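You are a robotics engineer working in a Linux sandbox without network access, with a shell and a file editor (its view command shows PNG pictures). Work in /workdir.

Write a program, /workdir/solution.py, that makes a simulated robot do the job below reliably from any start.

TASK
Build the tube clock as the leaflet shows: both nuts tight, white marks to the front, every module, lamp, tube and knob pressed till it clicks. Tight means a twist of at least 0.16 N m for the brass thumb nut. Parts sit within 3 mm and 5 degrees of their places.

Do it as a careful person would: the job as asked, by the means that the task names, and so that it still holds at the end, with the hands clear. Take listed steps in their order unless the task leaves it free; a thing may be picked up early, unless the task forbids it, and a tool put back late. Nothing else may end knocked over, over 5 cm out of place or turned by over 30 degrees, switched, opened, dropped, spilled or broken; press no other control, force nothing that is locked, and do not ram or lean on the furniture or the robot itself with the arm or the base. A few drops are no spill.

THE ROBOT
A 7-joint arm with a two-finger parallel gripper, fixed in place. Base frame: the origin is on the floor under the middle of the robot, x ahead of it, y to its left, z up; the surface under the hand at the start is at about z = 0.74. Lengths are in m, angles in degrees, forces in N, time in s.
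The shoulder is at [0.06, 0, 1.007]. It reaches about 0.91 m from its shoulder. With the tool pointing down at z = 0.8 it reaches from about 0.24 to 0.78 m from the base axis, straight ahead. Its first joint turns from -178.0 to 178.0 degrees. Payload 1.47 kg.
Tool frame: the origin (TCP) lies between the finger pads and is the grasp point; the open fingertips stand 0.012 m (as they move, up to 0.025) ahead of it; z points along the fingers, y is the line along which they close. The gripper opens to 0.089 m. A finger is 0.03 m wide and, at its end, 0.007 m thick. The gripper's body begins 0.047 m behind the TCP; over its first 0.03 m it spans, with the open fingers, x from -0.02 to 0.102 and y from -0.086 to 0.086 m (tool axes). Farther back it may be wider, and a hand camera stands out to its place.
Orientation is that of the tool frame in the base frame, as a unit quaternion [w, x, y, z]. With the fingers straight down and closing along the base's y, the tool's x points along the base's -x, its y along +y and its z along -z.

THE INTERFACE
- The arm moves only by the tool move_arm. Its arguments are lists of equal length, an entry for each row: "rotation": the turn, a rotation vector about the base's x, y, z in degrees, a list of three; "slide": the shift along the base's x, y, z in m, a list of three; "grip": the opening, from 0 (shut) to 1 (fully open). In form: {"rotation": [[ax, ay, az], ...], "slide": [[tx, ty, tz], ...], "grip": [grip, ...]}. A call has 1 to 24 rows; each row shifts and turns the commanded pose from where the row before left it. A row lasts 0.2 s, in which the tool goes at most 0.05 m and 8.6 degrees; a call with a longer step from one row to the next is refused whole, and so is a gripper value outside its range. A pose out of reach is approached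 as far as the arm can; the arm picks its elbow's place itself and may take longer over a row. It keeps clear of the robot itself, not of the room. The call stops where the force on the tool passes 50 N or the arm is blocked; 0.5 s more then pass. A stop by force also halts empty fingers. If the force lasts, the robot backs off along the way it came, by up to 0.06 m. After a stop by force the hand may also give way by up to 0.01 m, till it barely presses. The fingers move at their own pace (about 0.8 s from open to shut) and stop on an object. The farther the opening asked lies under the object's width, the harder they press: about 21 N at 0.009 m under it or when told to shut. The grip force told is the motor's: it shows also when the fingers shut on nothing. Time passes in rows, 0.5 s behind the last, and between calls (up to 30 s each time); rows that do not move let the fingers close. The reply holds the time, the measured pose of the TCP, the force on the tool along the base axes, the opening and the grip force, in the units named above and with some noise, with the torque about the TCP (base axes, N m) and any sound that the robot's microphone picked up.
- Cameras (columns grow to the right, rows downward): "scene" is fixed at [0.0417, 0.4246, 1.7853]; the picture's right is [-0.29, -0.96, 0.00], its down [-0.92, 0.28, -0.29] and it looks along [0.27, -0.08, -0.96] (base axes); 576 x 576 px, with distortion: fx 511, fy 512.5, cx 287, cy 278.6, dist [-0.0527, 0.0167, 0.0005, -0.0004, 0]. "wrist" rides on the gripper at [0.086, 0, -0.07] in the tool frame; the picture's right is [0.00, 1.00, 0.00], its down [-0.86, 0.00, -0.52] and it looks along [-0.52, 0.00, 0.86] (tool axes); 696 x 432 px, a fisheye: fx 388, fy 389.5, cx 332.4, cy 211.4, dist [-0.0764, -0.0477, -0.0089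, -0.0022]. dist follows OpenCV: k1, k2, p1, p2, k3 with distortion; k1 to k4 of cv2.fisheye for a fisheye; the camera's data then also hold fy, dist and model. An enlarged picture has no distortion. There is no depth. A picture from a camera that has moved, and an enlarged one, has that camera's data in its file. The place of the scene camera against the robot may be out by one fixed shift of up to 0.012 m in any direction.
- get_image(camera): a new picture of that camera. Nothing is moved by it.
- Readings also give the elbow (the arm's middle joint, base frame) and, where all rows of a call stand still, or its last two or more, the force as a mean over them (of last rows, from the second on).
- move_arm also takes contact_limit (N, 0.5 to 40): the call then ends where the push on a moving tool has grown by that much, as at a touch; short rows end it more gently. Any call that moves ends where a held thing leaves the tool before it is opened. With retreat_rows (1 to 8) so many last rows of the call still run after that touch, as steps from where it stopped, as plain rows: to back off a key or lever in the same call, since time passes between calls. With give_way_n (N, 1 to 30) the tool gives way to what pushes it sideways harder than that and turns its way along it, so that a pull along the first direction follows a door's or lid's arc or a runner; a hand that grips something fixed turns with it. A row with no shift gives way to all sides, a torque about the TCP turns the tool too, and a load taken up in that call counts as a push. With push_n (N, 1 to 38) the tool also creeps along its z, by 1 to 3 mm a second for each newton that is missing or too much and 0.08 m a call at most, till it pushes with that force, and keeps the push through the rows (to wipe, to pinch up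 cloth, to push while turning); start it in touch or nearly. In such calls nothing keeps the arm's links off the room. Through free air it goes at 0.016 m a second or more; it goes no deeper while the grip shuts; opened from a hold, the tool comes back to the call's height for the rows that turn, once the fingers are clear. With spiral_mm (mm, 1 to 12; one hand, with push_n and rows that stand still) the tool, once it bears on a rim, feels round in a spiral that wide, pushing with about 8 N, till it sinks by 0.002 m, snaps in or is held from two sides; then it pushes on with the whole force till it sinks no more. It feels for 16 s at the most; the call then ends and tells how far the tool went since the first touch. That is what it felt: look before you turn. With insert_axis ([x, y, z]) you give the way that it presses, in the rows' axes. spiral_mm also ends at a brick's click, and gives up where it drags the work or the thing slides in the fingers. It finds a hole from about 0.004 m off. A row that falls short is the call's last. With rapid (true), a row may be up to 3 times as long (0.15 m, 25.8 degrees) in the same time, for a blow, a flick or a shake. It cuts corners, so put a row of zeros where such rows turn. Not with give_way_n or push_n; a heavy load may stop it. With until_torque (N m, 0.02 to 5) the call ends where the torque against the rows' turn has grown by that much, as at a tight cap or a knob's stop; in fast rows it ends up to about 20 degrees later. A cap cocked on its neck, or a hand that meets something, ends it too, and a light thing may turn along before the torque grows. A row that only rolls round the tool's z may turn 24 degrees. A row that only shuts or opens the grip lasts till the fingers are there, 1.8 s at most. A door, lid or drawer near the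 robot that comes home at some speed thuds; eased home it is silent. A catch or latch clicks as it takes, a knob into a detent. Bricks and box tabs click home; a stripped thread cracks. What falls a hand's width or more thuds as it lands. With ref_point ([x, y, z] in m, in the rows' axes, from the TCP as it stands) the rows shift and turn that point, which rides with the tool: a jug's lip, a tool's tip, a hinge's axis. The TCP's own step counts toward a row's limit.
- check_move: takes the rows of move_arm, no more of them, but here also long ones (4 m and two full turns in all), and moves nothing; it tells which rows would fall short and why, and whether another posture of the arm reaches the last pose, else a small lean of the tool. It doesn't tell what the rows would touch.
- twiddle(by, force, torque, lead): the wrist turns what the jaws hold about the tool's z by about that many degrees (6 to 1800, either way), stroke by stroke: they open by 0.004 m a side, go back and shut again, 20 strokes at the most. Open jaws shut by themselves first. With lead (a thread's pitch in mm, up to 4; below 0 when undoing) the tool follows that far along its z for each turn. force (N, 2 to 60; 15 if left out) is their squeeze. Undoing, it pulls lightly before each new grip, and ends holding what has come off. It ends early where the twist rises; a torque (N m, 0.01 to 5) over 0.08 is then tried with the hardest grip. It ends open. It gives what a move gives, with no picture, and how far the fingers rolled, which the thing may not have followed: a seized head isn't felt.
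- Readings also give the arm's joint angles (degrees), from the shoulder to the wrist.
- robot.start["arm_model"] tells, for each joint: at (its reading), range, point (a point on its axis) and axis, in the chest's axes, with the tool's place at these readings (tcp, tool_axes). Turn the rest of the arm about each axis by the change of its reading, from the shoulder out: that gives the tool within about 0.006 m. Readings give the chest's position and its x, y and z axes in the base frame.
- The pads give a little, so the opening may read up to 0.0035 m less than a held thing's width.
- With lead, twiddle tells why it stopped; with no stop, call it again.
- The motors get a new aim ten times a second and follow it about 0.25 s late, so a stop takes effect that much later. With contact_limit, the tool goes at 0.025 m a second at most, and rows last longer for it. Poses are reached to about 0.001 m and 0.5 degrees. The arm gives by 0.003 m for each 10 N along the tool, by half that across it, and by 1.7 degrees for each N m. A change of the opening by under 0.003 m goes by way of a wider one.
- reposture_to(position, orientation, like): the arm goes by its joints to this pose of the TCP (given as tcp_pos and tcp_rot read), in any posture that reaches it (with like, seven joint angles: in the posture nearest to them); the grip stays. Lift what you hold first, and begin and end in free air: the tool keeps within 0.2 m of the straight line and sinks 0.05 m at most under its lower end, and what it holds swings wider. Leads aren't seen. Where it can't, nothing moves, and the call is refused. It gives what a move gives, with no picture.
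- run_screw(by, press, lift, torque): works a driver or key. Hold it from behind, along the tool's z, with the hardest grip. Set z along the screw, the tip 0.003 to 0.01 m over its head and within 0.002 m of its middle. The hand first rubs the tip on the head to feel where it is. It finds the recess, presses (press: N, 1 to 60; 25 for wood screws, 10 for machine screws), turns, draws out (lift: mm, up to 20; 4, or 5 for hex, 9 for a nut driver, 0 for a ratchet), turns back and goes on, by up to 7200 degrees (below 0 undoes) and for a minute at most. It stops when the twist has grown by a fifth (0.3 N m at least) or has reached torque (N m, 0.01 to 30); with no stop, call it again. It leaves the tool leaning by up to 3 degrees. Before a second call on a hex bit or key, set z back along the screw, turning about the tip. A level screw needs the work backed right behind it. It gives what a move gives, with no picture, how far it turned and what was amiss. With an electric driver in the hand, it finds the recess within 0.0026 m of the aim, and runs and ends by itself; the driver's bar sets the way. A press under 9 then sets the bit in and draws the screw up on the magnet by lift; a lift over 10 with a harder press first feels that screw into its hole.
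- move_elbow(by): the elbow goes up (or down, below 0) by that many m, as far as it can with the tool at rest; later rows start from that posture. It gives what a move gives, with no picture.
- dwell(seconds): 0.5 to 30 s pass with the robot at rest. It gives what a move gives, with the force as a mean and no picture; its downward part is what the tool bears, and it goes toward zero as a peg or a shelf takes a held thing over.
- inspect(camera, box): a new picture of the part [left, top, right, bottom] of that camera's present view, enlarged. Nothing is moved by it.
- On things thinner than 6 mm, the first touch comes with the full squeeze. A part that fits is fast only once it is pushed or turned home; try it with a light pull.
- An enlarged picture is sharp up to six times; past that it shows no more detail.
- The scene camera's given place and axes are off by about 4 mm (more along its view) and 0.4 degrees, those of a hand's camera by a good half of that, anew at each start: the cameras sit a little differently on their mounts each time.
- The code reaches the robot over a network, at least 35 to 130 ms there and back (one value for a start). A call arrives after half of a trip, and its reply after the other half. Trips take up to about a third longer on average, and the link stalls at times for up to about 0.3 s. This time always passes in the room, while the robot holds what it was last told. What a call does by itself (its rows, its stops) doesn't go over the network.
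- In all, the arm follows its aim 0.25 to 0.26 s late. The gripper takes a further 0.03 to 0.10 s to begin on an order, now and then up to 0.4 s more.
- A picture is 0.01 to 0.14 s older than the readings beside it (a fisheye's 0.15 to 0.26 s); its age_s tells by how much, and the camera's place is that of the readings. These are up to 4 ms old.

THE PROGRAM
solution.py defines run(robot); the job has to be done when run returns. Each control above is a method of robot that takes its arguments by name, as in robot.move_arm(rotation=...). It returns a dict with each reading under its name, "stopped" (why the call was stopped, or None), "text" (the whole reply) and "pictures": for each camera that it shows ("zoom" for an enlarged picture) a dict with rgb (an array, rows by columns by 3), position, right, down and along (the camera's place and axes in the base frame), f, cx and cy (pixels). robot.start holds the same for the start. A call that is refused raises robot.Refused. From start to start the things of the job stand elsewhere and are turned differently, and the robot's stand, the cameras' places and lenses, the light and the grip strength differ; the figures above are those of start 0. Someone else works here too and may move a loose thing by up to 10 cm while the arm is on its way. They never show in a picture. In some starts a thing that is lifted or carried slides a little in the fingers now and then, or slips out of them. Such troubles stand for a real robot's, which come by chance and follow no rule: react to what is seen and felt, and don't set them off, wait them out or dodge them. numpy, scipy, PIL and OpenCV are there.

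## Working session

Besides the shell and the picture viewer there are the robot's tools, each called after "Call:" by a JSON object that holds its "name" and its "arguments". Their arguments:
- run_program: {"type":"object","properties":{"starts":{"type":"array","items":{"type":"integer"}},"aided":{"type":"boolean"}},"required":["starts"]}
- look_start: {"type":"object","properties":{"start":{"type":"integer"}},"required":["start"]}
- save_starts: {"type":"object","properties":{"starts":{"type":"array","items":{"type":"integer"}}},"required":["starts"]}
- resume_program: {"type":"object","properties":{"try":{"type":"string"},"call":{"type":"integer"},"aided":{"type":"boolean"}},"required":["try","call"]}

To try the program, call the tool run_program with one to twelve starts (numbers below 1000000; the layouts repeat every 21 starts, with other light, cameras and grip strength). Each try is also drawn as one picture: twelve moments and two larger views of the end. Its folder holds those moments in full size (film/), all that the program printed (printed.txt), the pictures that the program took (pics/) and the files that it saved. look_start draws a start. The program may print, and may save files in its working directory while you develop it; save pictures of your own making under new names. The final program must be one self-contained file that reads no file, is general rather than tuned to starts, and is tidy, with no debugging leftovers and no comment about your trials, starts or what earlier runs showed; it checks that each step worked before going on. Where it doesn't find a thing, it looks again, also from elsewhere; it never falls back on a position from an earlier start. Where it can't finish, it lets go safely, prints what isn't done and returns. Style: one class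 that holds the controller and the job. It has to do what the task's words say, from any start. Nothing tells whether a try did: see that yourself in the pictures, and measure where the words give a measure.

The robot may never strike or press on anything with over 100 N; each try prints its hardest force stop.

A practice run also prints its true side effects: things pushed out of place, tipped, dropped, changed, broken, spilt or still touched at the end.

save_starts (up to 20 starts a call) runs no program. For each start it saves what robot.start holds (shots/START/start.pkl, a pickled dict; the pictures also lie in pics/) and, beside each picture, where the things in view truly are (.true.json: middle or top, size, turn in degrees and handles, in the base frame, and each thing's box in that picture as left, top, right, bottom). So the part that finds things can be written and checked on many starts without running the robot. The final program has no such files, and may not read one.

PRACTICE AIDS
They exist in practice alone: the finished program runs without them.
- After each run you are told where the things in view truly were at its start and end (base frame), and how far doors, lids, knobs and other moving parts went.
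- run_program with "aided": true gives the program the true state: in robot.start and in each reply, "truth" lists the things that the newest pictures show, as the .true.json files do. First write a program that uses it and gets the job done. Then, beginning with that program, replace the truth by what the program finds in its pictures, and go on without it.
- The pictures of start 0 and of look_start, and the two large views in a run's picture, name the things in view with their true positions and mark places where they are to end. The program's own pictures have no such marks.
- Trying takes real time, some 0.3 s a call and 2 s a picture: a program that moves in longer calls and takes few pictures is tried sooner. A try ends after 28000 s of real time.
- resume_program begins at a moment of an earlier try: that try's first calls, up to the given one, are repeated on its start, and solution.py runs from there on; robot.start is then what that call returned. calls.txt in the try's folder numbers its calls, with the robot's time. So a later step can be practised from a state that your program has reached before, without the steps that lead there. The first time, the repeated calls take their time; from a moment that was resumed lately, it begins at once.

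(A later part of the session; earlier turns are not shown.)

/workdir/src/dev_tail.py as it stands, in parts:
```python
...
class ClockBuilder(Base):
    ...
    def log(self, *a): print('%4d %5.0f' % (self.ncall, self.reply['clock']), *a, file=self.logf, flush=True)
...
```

Call:
{"name": "run_program", "arguments": {"starts": [23,41,37,52,56,57], "aided": true}}

```text
start 23: the program ran to its end; ended at 1119 s after 526 calls; force stops 0; side effects: none; picture: runs/032_start23/film.png
truly, at the start (base frame, m): brass spacer middle [0.324, 0.584, 0.759], turned 1.0 degrees; brass spacer middle [0.161, 0.618, 0.759], turned -174.0 degrees; gold fascia middle [0.135, 0.302, 0.752], turned 136.0 degrees; brass thumb nut middle [0.334, 0.163, 0.76], turned -155.0 degrees; brass thumb nut middle [0.38, 0.137, 0.76], turned 20.0 degrees; digit tube middle [0.088, 0.612, 0.793], turned -45.0 degrees; digit tube middle [0.042, 0.658, 0.793], turned -10.0 degrees; digit tube middle [-0.004, 0.704, 0.793], turned -95.0 degrees; digit tube middle [0.442, 0.258, 0.793], turned -25.0 degrees; digit tube middle [0.488, 0.212, 0.793], turned -115.0 degrees; digit tube middle [0.534, 0.166, 0.793], turned -45.0 degrees; colon lamp middle [-0.053, 0.647, 0.787], turned -45.0 degrees; colon lamp middle [0.477, 0.117, 0.787], turned -45.0 degrees; red power module middle [0.148, 0.679, 0.768], turned -45.0 degrees; blue timer module middle [0.085, 0.742, 0.766], turned 45.0 degrees; yellow receiver module middle [0.509, 0.318, 0.767], turned -45.0 degrees
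truly, at the end (base frame, m): gold fascia middle [0.253, 0.422, 0.792], turned 135.0 degrees; brass thumb nut middle [0.145, 0.53, 0.802], turned 123.0 degrees; brass thumb nut middle [0.36, 0.314, 0.802], turned -38.0 degrees; digit tube middle [0.172, 0.503, 0.817], turned -45.0 degrees; digit tube middle [0.197, 0.477, 0.817], turned -45.0 degrees; digit tube middle [0.24, 0.435, 0.817], turned -45.0 degrees; digit tube middle [0.333, 0.341, 0.817], turned -45.0 degrees; digit tube middle [0.308, 0.367, 0.817], turned -45.0 degrees; digit tube middle [0.265, 0.409, 0.817], turned -45.0 degrees; colon lamp middle [0.219, 0.456, 0.811], turned -46.0 degrees; colon lamp middle [0.286, 0.388, 0.811], turned -44.0 degrees; red power module middle [0.244, 0.515, 0.79], turned -44.0 degrees; blue timer module middle [0.295, 0.464, 0.787], turned -45.0 degrees; yellow receiver module middle [0.346, 0.413, 0.788], turned -45.0 degrees; cream setting knob middle [0.392, 0.367, 0.797], turned -22.0 degrees; cream setting knob middle [0.198, 0.562, 0.797], turned 7.0 degrees
Trying again: the nut is no longer where it was.
The clock is built.

start 41: the program ran to its end; ended at 1290 s after 610 calls; force stops 0; side effects: none; picture: runs/032_start41/film.png
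truly, at the start (base frame, m): brass spacer middle [0.016, 0.759, 0.759], turned 75.0 degrees; brass spacer middle [-0.13, 0.545, 0.747], turned -129.0 degrees; gold fascia middle [0.175, 0.344, 0.768], turned -45.0 degrees; brass thumb nut middle [0.354, 0.17, 0.76], turned -45.0 degrees; brass thumb nut middle [0.396, 0.127, 0.76], turned -45.0 degrees; digit tube middle [0.088, 0.612, 0.793], turned -45.0 degrees; digit tube middle [0.042, 0.658, 0.793], turned -10.0 degrees; digit tube middle [-0.004, 0.704, 0.793], turned -95.0 degrees; digit tube middle [0.442, 0.258, 0.793], turned -25.0 degrees; digit tube middle [0.488, 0.212, 0.793], turned -115.0 degrees; digit tube middle [0.491, 0.128, 0.774], turned -131.0 degrees; colon lamp middle [-0.053, 0.647, 0.787], turned -45.0 degrees; colon lamp middle [0.448, 0.097, 0.762], turned -55.0 degrees; red power module middle [0.148, 0.679, 0.768], turned -45.0 degrees; blue timer module middle [0.085, 0.742, 0.766], turned 45.0 degrees; yellow receiver module middle [0.509, 0.318, 0.767], turned -45.0 degrees
truly, at the end (base frame, m): gold fascia middle [0.253, 0.422, 0.792], turned -45.0 degrees; brass thumb nut middle [0.36, 0.314, 0.802], turned -147.0 degrees; brass thumb nut middle [0.145, 0.529, 0.802], turned -110.0 degrees; digit tube middle [0.172, 0.502, 0.817], turned -45.0 degrees; digit tube middle [0.197, 0.477, 0.817], turned -45.0 degrees; digit tube middle [0.24, 0.434, 0.817], turned -45.0 degrees; digit tube middle [0.333, 0.341, 0.817], turned -44.0 degrees; digit tube middle [0.308, 0.367, 0.817], turned -45.0 degrees; digit tube middle [0.265, 0.409, 0.817], turned -45.0 degrees; colon lamp middle [0.219, 0.456, 0.811], turned -46.0 degrees; colon lamp middle [0.287, 0.388, 0.811],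 turned -45.0 degrees; red power module middle [0.244, 0.515, 0.79], turned -45.0 degrees; blue timer module middle [0.295, 0.464, 0.787], turned -45.0 degrees; yellow receiver module middle [0.346, 0.413, 0.788], turned -44.0 degrees; cream setting knob middle [0.393, 0.367, 0.797], turned 33.0 degrees; cream setting knob middle [0.197, 0.562, 0.797], turned 9.0 degrees
Trying again: the spacer has slipped.
The clock is built.

start 37: the program ran to its end; ended at 1313 s after 606 calls; force stops 0; side effects: none; picture: runs/032_start37/film.png
truly, at the start (base frame, m): brass spacer middle [0.002, 0.562, 0.747], turned 136.0 degrees; brass spacer middle [0.394, 0.612, 0.759], turned -81.0 degrees; gold fascia middle [0.316, 0.344, 0.768], turned -45.0 degrees; brass thumb nut middle [0.495, 0.17, 0.76], turned -45.0 degrees; brass thumb nut middle [0.537, 0.127, 0.76], turned -45.0 degrees; digit tube middle [0.23, 0.612, 0.793], turned -45.0 degrees; digit tube middle [0.247, 0.685, 0.765], turned -45.0 degrees; digit tube middle [0.138, 0.704, 0.793], turned -95.0 degrees; digit tube middle [0.583, 0.258, 0.793], turned -25.0 degrees; digit tube middle [0.629, 0.212, 0.793], turned -115.0 degrees; digit tube middle [0.675, 0.166, 0.793], turned -45.0 degrees; colon lamp middle [0.088, 0.647, 0.787], turned -45.0 degrees; colon lamp middle [0.619, 0.117, 0.787], turned -45.0 degrees; red power module middle [0.29, 0.679, 0.768], turned -44.0 degrees; blue timer module middle [0.226, 0.743, 0.766], turned 44.0 degrees; yellow receiver module middle [0.675, 0.319, 0.762], turned -81.0 degrees
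truly, at the end (base frame, m): gold fascia middle [0.393, 0.422, 0.792], turned -45.0 degrees; brass thumb nut middle [0.501, 0.314, 0.802], turned -155.0 degrees; brass thumb nut middle [0.286, 0.53, 0.802], turned -109.0 degrees; digit tube middle [0.313, 0.503, 0.817], turned -45.0 degrees; digit tube middle [0.339, 0.477, 0.817], turned -45.0 degrees; digit tube middle [0.381, 0.435, 0.817], turned -45.0 degrees; digit tube middle [0.474, 0.341, 0.817], turned -45.0 degrees; digit tube middle [0.449, 0.367, 0.817], turned -45.0 degrees; digit tube middle [0.406, 0.409, 0.817], turned -45.0 degrees; colon lamp middle [0.36, 0.456, 0.811], turned -43.0 degrees; colon lamp middle [0.428, 0.388, 0.811], turned -44.0 degrees; red power module middle [0.385, 0.516, 0.79], turned -45.0 degrees; blue timer module middle [0.436, 0.464, 0.787], turned -45.0 degrees; yellow receiver module middle [0.487, 0.413, 0.788], turned -45.0 degrees; cream setting knob middle [0.534, 0.367, 0.797], turned -31.0 degrees; cream setting knob middle [0.339, 0.562, 0.797], turned -81.0 degrees
The clock is built.

start 52: the program ran to its end; ended at 1223 s after 562 calls; force stops 0; side effects: none; picture: runs/032_start52/film.png
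truly, at the start (base frame, m): brass spacer middle [0.037, 0.551, 0.759], turned 89.0 degrees; brass spacer middle [0.062, 0.724, 0.747], turned 44.0 degrees; gold fascia middle [0.316, 0.344, 0.768], turned -45.0 degrees; brass thumb nut middle [0.495, 0.17, 0.76], turned -45.0 degrees; brass thumb nut middle [0.537, 0.127, 0.76], turned -45.0 degrees; digit tube middle [0.23, 0.612, 0.793], turned -45.0 degrees; digit tube middle [0.184, 0.658, 0.793], turned -10.0 degrees; digit tube middle [0.138, 0.704, 0.793], turned -95.0 degrees; digit tube middle [0.583, 0.258, 0.793], turned -25.0 degrees; digit tube middle [0.629, 0.212, 0.793], turned -115.0 degrees; digit tube middle [0.675, 0.166, 0.793], turned -45.0 degrees; colon lamp middle [0.088, 0.647, 0.787], turned -45.0 degrees; colon lamp middle [0.619, 0.117, 0.787], turned -45.0 degrees; red power module middle [0.29, 0.679, 0.768], turned -45.0 degrees; blue timer module middle [0.226, 0.743, 0.766], turned 45.0 degrees; yellow receiver module middle [0.65, 0.318, 0.767], turned -45.0 degrees
truly, at the end (base frame, m): gold fascia middle [0.395, 0.421, 0.792], turned -45.0 degrees; brass thumb nut middle [0.502, 0.314, 0.802], turned -34.0 degrees; brass thumb nut middle [0.286, 0.529, 0.802], turned -115.0 degrees; digit tube middle [0.313, 0.502, 0.817], turned -45.0 degrees; digit tube middle [0.339, 0.477, 0.817], turned -45.0 degrees; digit tube middle [0.381, 0.434, 0.817], turned -45.0 degrees; digit tube middle [0.475, 0.341, 0.817], turned -45.0 degrees; digit tube middle [0.449, 0.367, 0.817], turned -46.0 degrees; digit tube middle [0.407, 0.409, 0.817], turned -45.0 degrees; colon lamp middle [0.36, 0.455, 0.811], turned -46.0 degrees; colon lamp middle [0.428, 0.388, 0.811], turned -44.0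 degrees; red power module middle [0.385, 0.515, 0.79], turned -45.0 degrees; blue timer module middle [0.437, 0.464, 0.787], turned -45.0 degrees; yellow receiver module middle [0.487, 0.413, 0.789], turned -45.0 degrees; cream setting knob middle [0.339, 0.562, 0.797], turned 2.0 degrees; cream setting knob middle [0.534, 0.367, 0.797], turned -18.0 degrees
Trying again: the nut has slipped.
Trying again: the knob is no longer where it was.
The clock is built.

start 56: the program ran to its end; ended at 1020 s after 474 calls; force stops 0; side effects: none; picture: runs/032_start56/film.png
truly, at the start (base frame, m): brass spacer middle [0.134, 0.438, 0.747], turned 122.0 degrees; brass spacer middle [0.078, 0.554, 0.759], turned -99.0 degrees; gold fascia middle [0.245, 0.415, 0.768], turned -45.0 degrees; brass thumb nut middle [0.424, 0.24, 0.76], turned -45.0 degrees; brass thumb nut middle [0.462, 0.177, 0.76], turned -144.0 degrees; digit tube middle [0.159, 0.682, 0.793], turned -45.0 degrees; digit tube middle [0.113, 0.728, 0.793], turned -10.0 degrees; digit tube middle [0.067, 0.774, 0.793], turned -95.0 degrees; digit tube middle [0.513, 0.329, 0.793], turned -25.0 degrees; digit tube middle [0.559, 0.283, 0.793], turned -115.0 degrees; digit tube middle [0.605, 0.237, 0.793], turned -45.0 degrees; colon lamp middle [0.018, 0.718, 0.787], turned -45.0 degrees; colon lamp middle [0.548, 0.187, 0.787], turned -45.0 degrees; red power module middle [0.219, 0.75, 0.768], turned -45.0 degrees; blue timer module middle [0.155, 0.813, 0.766], turned 45.0 degrees; yellow receiver module middle [0.58, 0.389, 0.767], turned -45.0 degrees
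truly, at the end (base frame, m): gold fascia middle [0.323, 0.493, 0.792], turned -45.0 degrees; brass thumb nut middle [0.43, 0.385, 0.802], turned -144.0 degrees; brass thumb nut middle [0.215, 0.6, 0.802], turned 122.0 degrees; digit tube middle [0.242, 0.573, 0.817], turned -45.0 degrees; digit tube middle [0.268, 0.548, 0.817], turned -45.0 degrees; digit tube middle [0.31, 0.505, 0.817], turned -45.0 degrees; digit tube middle [0.403, 0.412, 0.817], turned -45.0 degrees; digit tube middle [0.378, 0.437, 0.817], turned -45.0 degrees; digit tube middle [0.335, 0.48, 0.817], turned -45.0 degrees; colon lamp middle [0.357, 0.459, 0.811], turned -44.0 degrees; red power module middle [0.314, 0.586, 0.79], turned -45.0 degrees; blue timer module middle [0.365, 0.535, 0.787], turned -44.0 degrees; yellow receiver module middle [0.416, 0.484, 0.789], turned -45.0 degrees; cream setting knob middle [0.463, 0.437, 0.797], turned 72.0 degrees; cream setting knob middle [0.268, 0.633, 0.797], turned 0.0 degrees; clock plinth middle [0.342, 0.512, 0.776], turned -45.0 degrees
The clock is built.

start 57: the program ran to its end; ended at 1257 s after 585 calls; force stops 0; side effects: none; picture: runs/032_start57/film.png
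truly, at the start (base frame, m): brass spacer middle [0.178, 0.328, 0.747], turned 23.0 degrees; brass spacer middle [0.025, 0.673, 0.759], turned 115.0 degrees; gold fascia middle [0.21, 0.38, 0.768], turned -45.0 degrees; brass thumb nut middle [0.389, 0.205, 0.76], turned -45.0 degrees; brass thumb nut middle [0.419, 0.172, 0.76], turned -86.0 degrees; digit tube middle [0.124, 0.647, 0.793], turned -45.0 degrees; digit tube middle [0.078, 0.693, 0.793], turned -10.0 degrees; digit tube middle [-0.053, 0.748, 0.753], turned 136.0 degrees; digit tube middle [0.421, 0.23, 0.765], turned 93.0 degrees; digit tube middle [0.523, 0.248, 0.793], turned -115.0 degrees; digit tube middle [0.569, 0.202, 0.793], turned -45.0 degrees; colon lamp middle [-0.02, 0.671, 0.787], turned -40.0 degrees; colon lamp middle [0.513, 0.152, 0.787], turned -45.0 degrees; red power module middle [0.184, 0.714, 0.768], turned -45.0 degrees; blue timer module middle [0.12, 0.778, 0.766], turned 45.0 degrees; yellow receiver module middle [0.544, 0.354, 0.767], turned -45.0 degrees
truly, at the end (base frame, m): gold fascia middle [0.287, 0.458, 0.792], turned -45.0 degrees; brass thumb nut middle [0.395, 0.35, 0.802], turned -132.0 degrees; brass thumb nut middle [0.18, 0.565, 0.802], turned -112.0 degrees; digit tube middle [0.207, 0.538, 0.817], turned -45.0 degrees; digit tube middle [0.232, 0.513, 0.817], turned -45.0 degrees; digit tube middle [0.274, 0.47, 0.817], turned -45.0 degrees; digit tube middle [0.368, 0.377, 0.817], turned -45.0 degrees; digit tube middle [0.342, 0.403, 0.817], turned -45.0 degrees; digit tube middle [0.3, 0.445, 0.817], turned -45.0 degrees; colon lamp middle [0.321, 0.424, 0.811], turned -44.0 degrees; red power module middle [0.278, 0.551, 0.79], turned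 -45.0 degrees; blue timer module middle [0.329, 0.5, 0.787], turned -45.0 degrees; yellow receiver module middle [0.381, 0.449, 0.788], turned -45.0 degrees; cream setting knob middle [0.427, 0.402, 0.797], turned -25.0 degrees; cream setting knob middle [0.232, 0.598, 0.797], turned 2.0 degrees; clock plinth middle [0.307, 0.478, 0.776], turned -45.0 degrees
The clock is built.
```

```bash
cd /workdir; ls runs/032_start56 | grep -v '^view_\|^state_'; ls runs/032_start56/film; cat runs/032_start56/printed.txt | tail -5; cp -r src src_bak6
```

```text
calls.txt
film
film.png
log.txt
pics
printed.txt
solution.py
00_0s.png
01_34s.png
02_69s.png
03_95s.png
04_166s.png
05_257s.png
06_336s.png
07_438s.png
08_543s.png
09_671s.png
10_870s.png
11_1020s.png
The clock is built.
```

View /workdir/runs/032_start56/film.png

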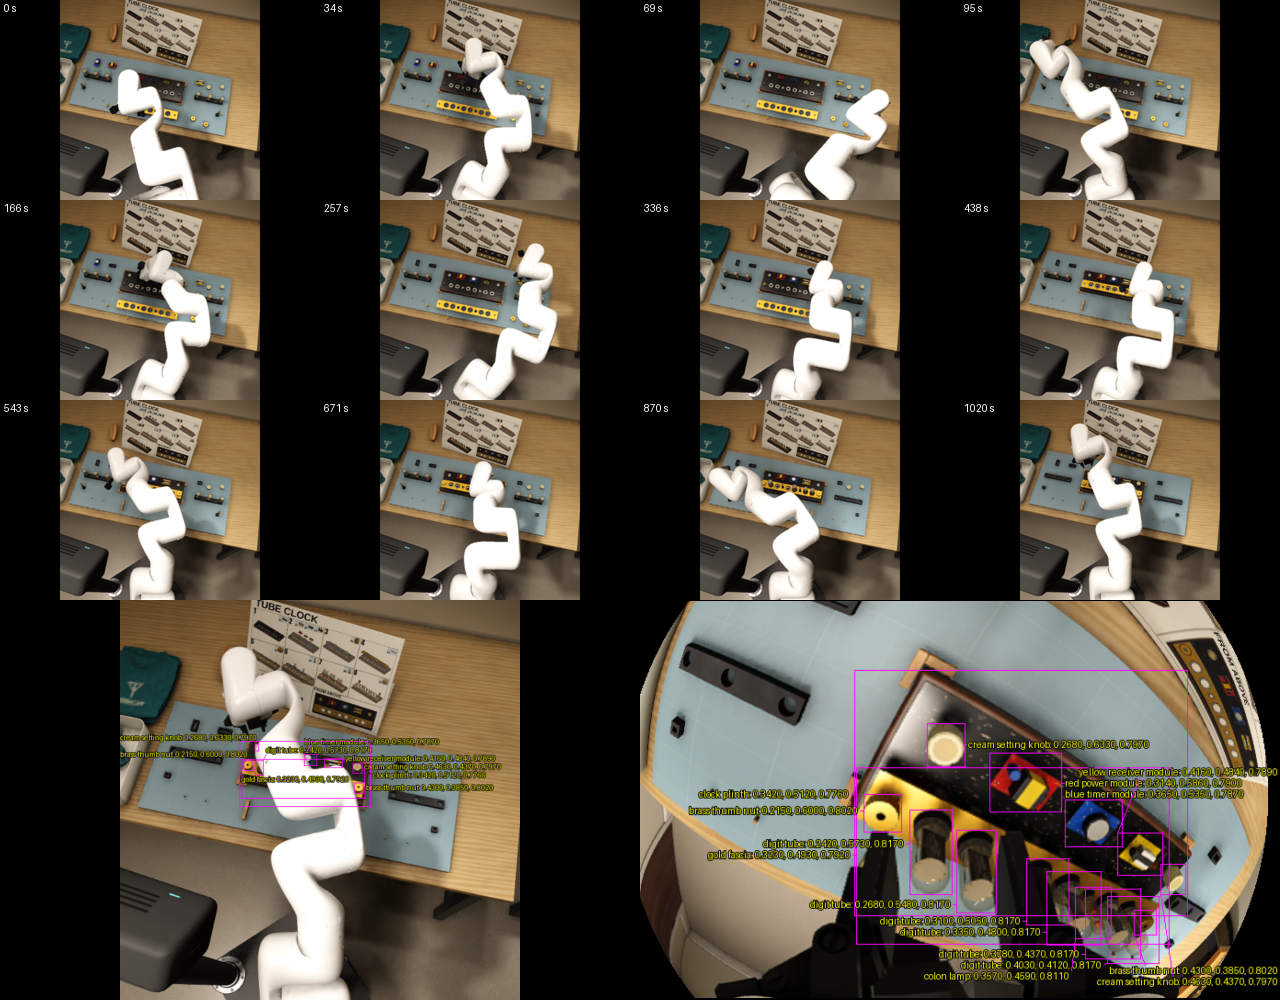

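```bash
cd /workdir/tmp; cat > su.py <<'E'
import sys,re,glob
for run in sorted(sum([glob.glob('/workdir/runs/'+a+'*') for a in sys.argv[1:]],[])):
    L=open(run+'/log.txt').read().split('\n'); blocks=[[]]
    for l in L:
        if ' ATTEMPT ' in l or ' REVIEW' in l: blocks.append([])
        blocks[-1].append(l)
    print('==',run.split('/')[-1],'calls',L[-2].split()[0],'t',L[-2].split()[1])
    for b in blocks:
        head=b[0].split(); notes=[]; txt='\n'.join(b)
        plans=re.findall(r'PLAN \S+ cost (\S+) w (\d+).*lean (\d+) -> (\d+).* to .* tilt (\d+)',txt)
        first=[l for l in b if ' PLAN ' in l][:1]
        if first and 'none' in first[0]: notes.append('no direct plan')
        if plans and ' PICKED' in txt and float(plans[0][0])>3: notes.append('cost %s w%s lean %s>%s tilt %s'%plans[0])
        h=txt.count(' HOLD ')
        if h>1: notes.append('%d holds'%h)
        for m in re.findall(r'HOLD .* by \[(.*?)\] \[(.*?)\]',txt):
            d=[float(x) for x in m[0].split()]
            if max(map(abs,d))>1.8: notes.append('slid '+' '.join(m[0].split()))
        if 'NOT SEEN' in txt: notes.append('notseen x%d'%txt.count('NOT SEEN'))
        if 'SITS False' in txt: notes.append('SITS False')
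        if "'push_n': 18" in txt or re.search(r"contact_limit': 3.* w 0\.\d",txt): notes.append('press/shove')
        if 'reposture' in txt or 'repost' in txt: notes.append('reposture')
        if 'out of reach' in txt: notes.append('outreach x%d'%txt.count('out of reach'))
        if 'passed its limit' in txt: notes.append('FORCESTOP')
        if 'blocked' in txt: notes.append('blocked')
        if re.search("'heard': '(?!snap)",txt): notes.append('heard '+','.join(set(re.findall("'heard': '([^']*)",txt))))
        notes+=['RECOVER'+r for r in re.findall('RECOVER(.*)',txt)]
        if notes: print('  ',head[0],' '.join(head[3:5])[:16] if len(head)>4 else '','|','; '.join(notes))
E
python su.py 032
```

```text
== 032_start23 calls 526 t 1119
   1 move_a 24 | outreach x3
   49 red module | outreach x2
   69 blue module | cost 3.46 w23 lean 15>15 tilt 0
   88 yellow module | outreach x1
   143 fascia [ | no direct plan; press/shove
   161 fascia [ | cost 4.98 w44 lean 16>8 tilt 0
   180 nut [152. | outreach x1; RECOVER : the nut is no longer where it was
   195 nut [152. | outreach x1
   342 lamp [48. | outreach x1
   360 lamp [-48. | outreach x1
   431 tube [-114. | outreach x2
== 032_start37 calls 606 t 1313
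   1 move_e 0 | outreach x6
   52 tube None | cost 28.65 w25 lean 7>7 tilt 90; outreach x1
   73 tube None | cost 6.73 w25 lean 30>60 tilt 0
   93 red module | outreach x1
   113 blue module | cost 3.86 w23 lean 15>15 tilt 0; outreach x1
   166 yellow module | no direct plan; cost 18.73 w44 lean 2>2 tilt 32; outreach x1
   187 yellow module | cost 4.84 w16 lean 32>0 tilt 0; slid 5.9 -0.1 -8.6; press/shove
   229 spacer [152. | no direct plan; cost 9.09 w14 lean 52>38 tilt 0; outreach x1
   443 lamp [-48. | outreach x1
   496 tube [-114. | outreach x1
   532 tube [-78. | outreach x1
== 032_start41 calls 610 t 1290
   1 move_a 24 | outreach x4
   50 tube None | cost 3.26 w25 lean 32>38 tilt 0; outreach x1
   70 lamp None | cost 28.26 w12 lean 8>0 tilt 90; reposture
   91 lamp None | cost 7.83 w12 lean 45>45 tilt 0
   110 red module | outreach x1
   130 blue module | cost 3.46 w23 lean 15>15 tilt 0
   185 spacer [152. | RECOVER : the spacer has slipped
   205 spacer [152. | no direct plan; cost 29.35 w14 lean 0>0 tilt 90
   225 spacer [152. | no direct plan; cost 9.13 w14 lean 53>38 tilt 180
   514 tube [-114. | outreach x1
   532 tube [-78. | slid 0.6 -0.1 -2.6; outreach x1
== 032_start52 calls 562 t 1223
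   1 move_e 0 | outreach x2
   48 red module | outreach x1
   68 blue module | cost 3.85 w23 lean 15>15 tilt 0
   87 yellow module | outreach x1
   123 spacer [152. | no direct plan; press/shove; outreach x1
   139 spacer [152. | no direct plan; cost 29.46 w14 lean 6>8 tilt 90
   157 spacer [152. | no direct plan; cost 9.08 w14 lean 53>38 tilt 180
   212 nut [152. | RECOVER : the nut has slipped
   391 lamp [-48. | outreach x1
   443 tube [-114. | outreach x1
   476 tube [-78. | outreach x1
   532 knob [-138. | RECOVER : the knob is no longer where it was
== 032_start56 calls 474 t 1020
   1 move_a 24 | outreach x3
   49 red module | cost 4.78 w20 lean 30>30 tilt 0
   66 blue module | cost 6.26 w23 lean 30>30 tilt 0; outreach x1
   119 spacer [152. | outreach x1
   311 lamp [-48. | outreach x1
   382 tube [-114. | outreach x1
   400 tube [-78. | outreach x1
== 032_start57 calls 585 t 1256
   1 move_e 0 | outreach x7
   53 lamp None | outreach x1
   76 tube None | cost 5.64 w25 lean 37>53 tilt 0
   115 blue module | cost 4.08 w23 lean 22>23 tilt 0; outreach x1
   384 tube [114. | outreach x1
   435 tube [-114. | outreach x1
   453 tube [-78. | outreach x1
   471 tube [-18. | no direct plan; press/shove; outreach x1
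   487 tube [-18. | cost 30.17 w75 lean 23>23 tilt 90
   507 tube [-18. | cost 5.26 w25 lean 23>68 tilt 0; outreach x3
```

```bash
cd /workdir; ls; ls src tmp | head -80; wc -l src/*.py; cat mk.sh
```

```text
mk.sh
pics
runs
shots
solution.py
src
src_bak1
src_bak2
src_bak3
src_bak4
src_bak5
src_bak6
start0
tmp
src:
dev_arm.py
dev_exp.py
dev_tail.py
p0_math.py
p1_shape.py
p2_parts.py
p2b_hand.py
p3_fit.py
p4_find.py
p4b_kit.py
p5_plan.py
p6_job.py

tmp:
a.png
b.png
base.py
c1.py
c2.py
c3.py
c4.py
c5.py
cal0.py
cal1.py
cal12.pkl
cal15.pkl
ch.py
col.py
col2.py
col3.py
d12.npy
d15.npy
dev.py
e.py
e1.py
e10.py
e11.py
e12.py
e12b.py
e13.py
e2.py
e3.py
e5.py
e6.py
e7.py
e8.py
e9.py
ed.py
head.py
ld.py
lg.sh
look.py
m0.png
m1.png
m1.py
m15.png
m2.png
m2.py
m20.png
m3.png
m3.py
m4.py
m5.py
mm.py
mont.py
o1.py
o1.txt
o15.txt
o2.py
o2.txt
o20.txt
o3.py
pl1.py
q.py
qq.py
r1.txt
reg.py
s1.py
sc.py
    73 src/dev_arm.py
    22 src/dev_exp.py
    81 src/dev_tail.py
    88 src/p0_math.py
    99 src/p1_shape.py
   142 src/p2_parts.py
    46 src/p2b_hand.py
   143 src/p3_fit.py
   321 src/p4_find.py
   105 src/p4b_kit.py
   189 src/p5_plan.py
   672 src/p6_job.py
  1981 total
#!/bin/bash
cd /workdir/src; cat p0_math.py p1_shape.py p2_parts.py p2b_hand.py p3_fit.py p4_find.py p4b_kit.py p5_plan.py p6_job.py $1 > ../solution.py; cd ..; python -c "import solution" && wc -l solution.py
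```

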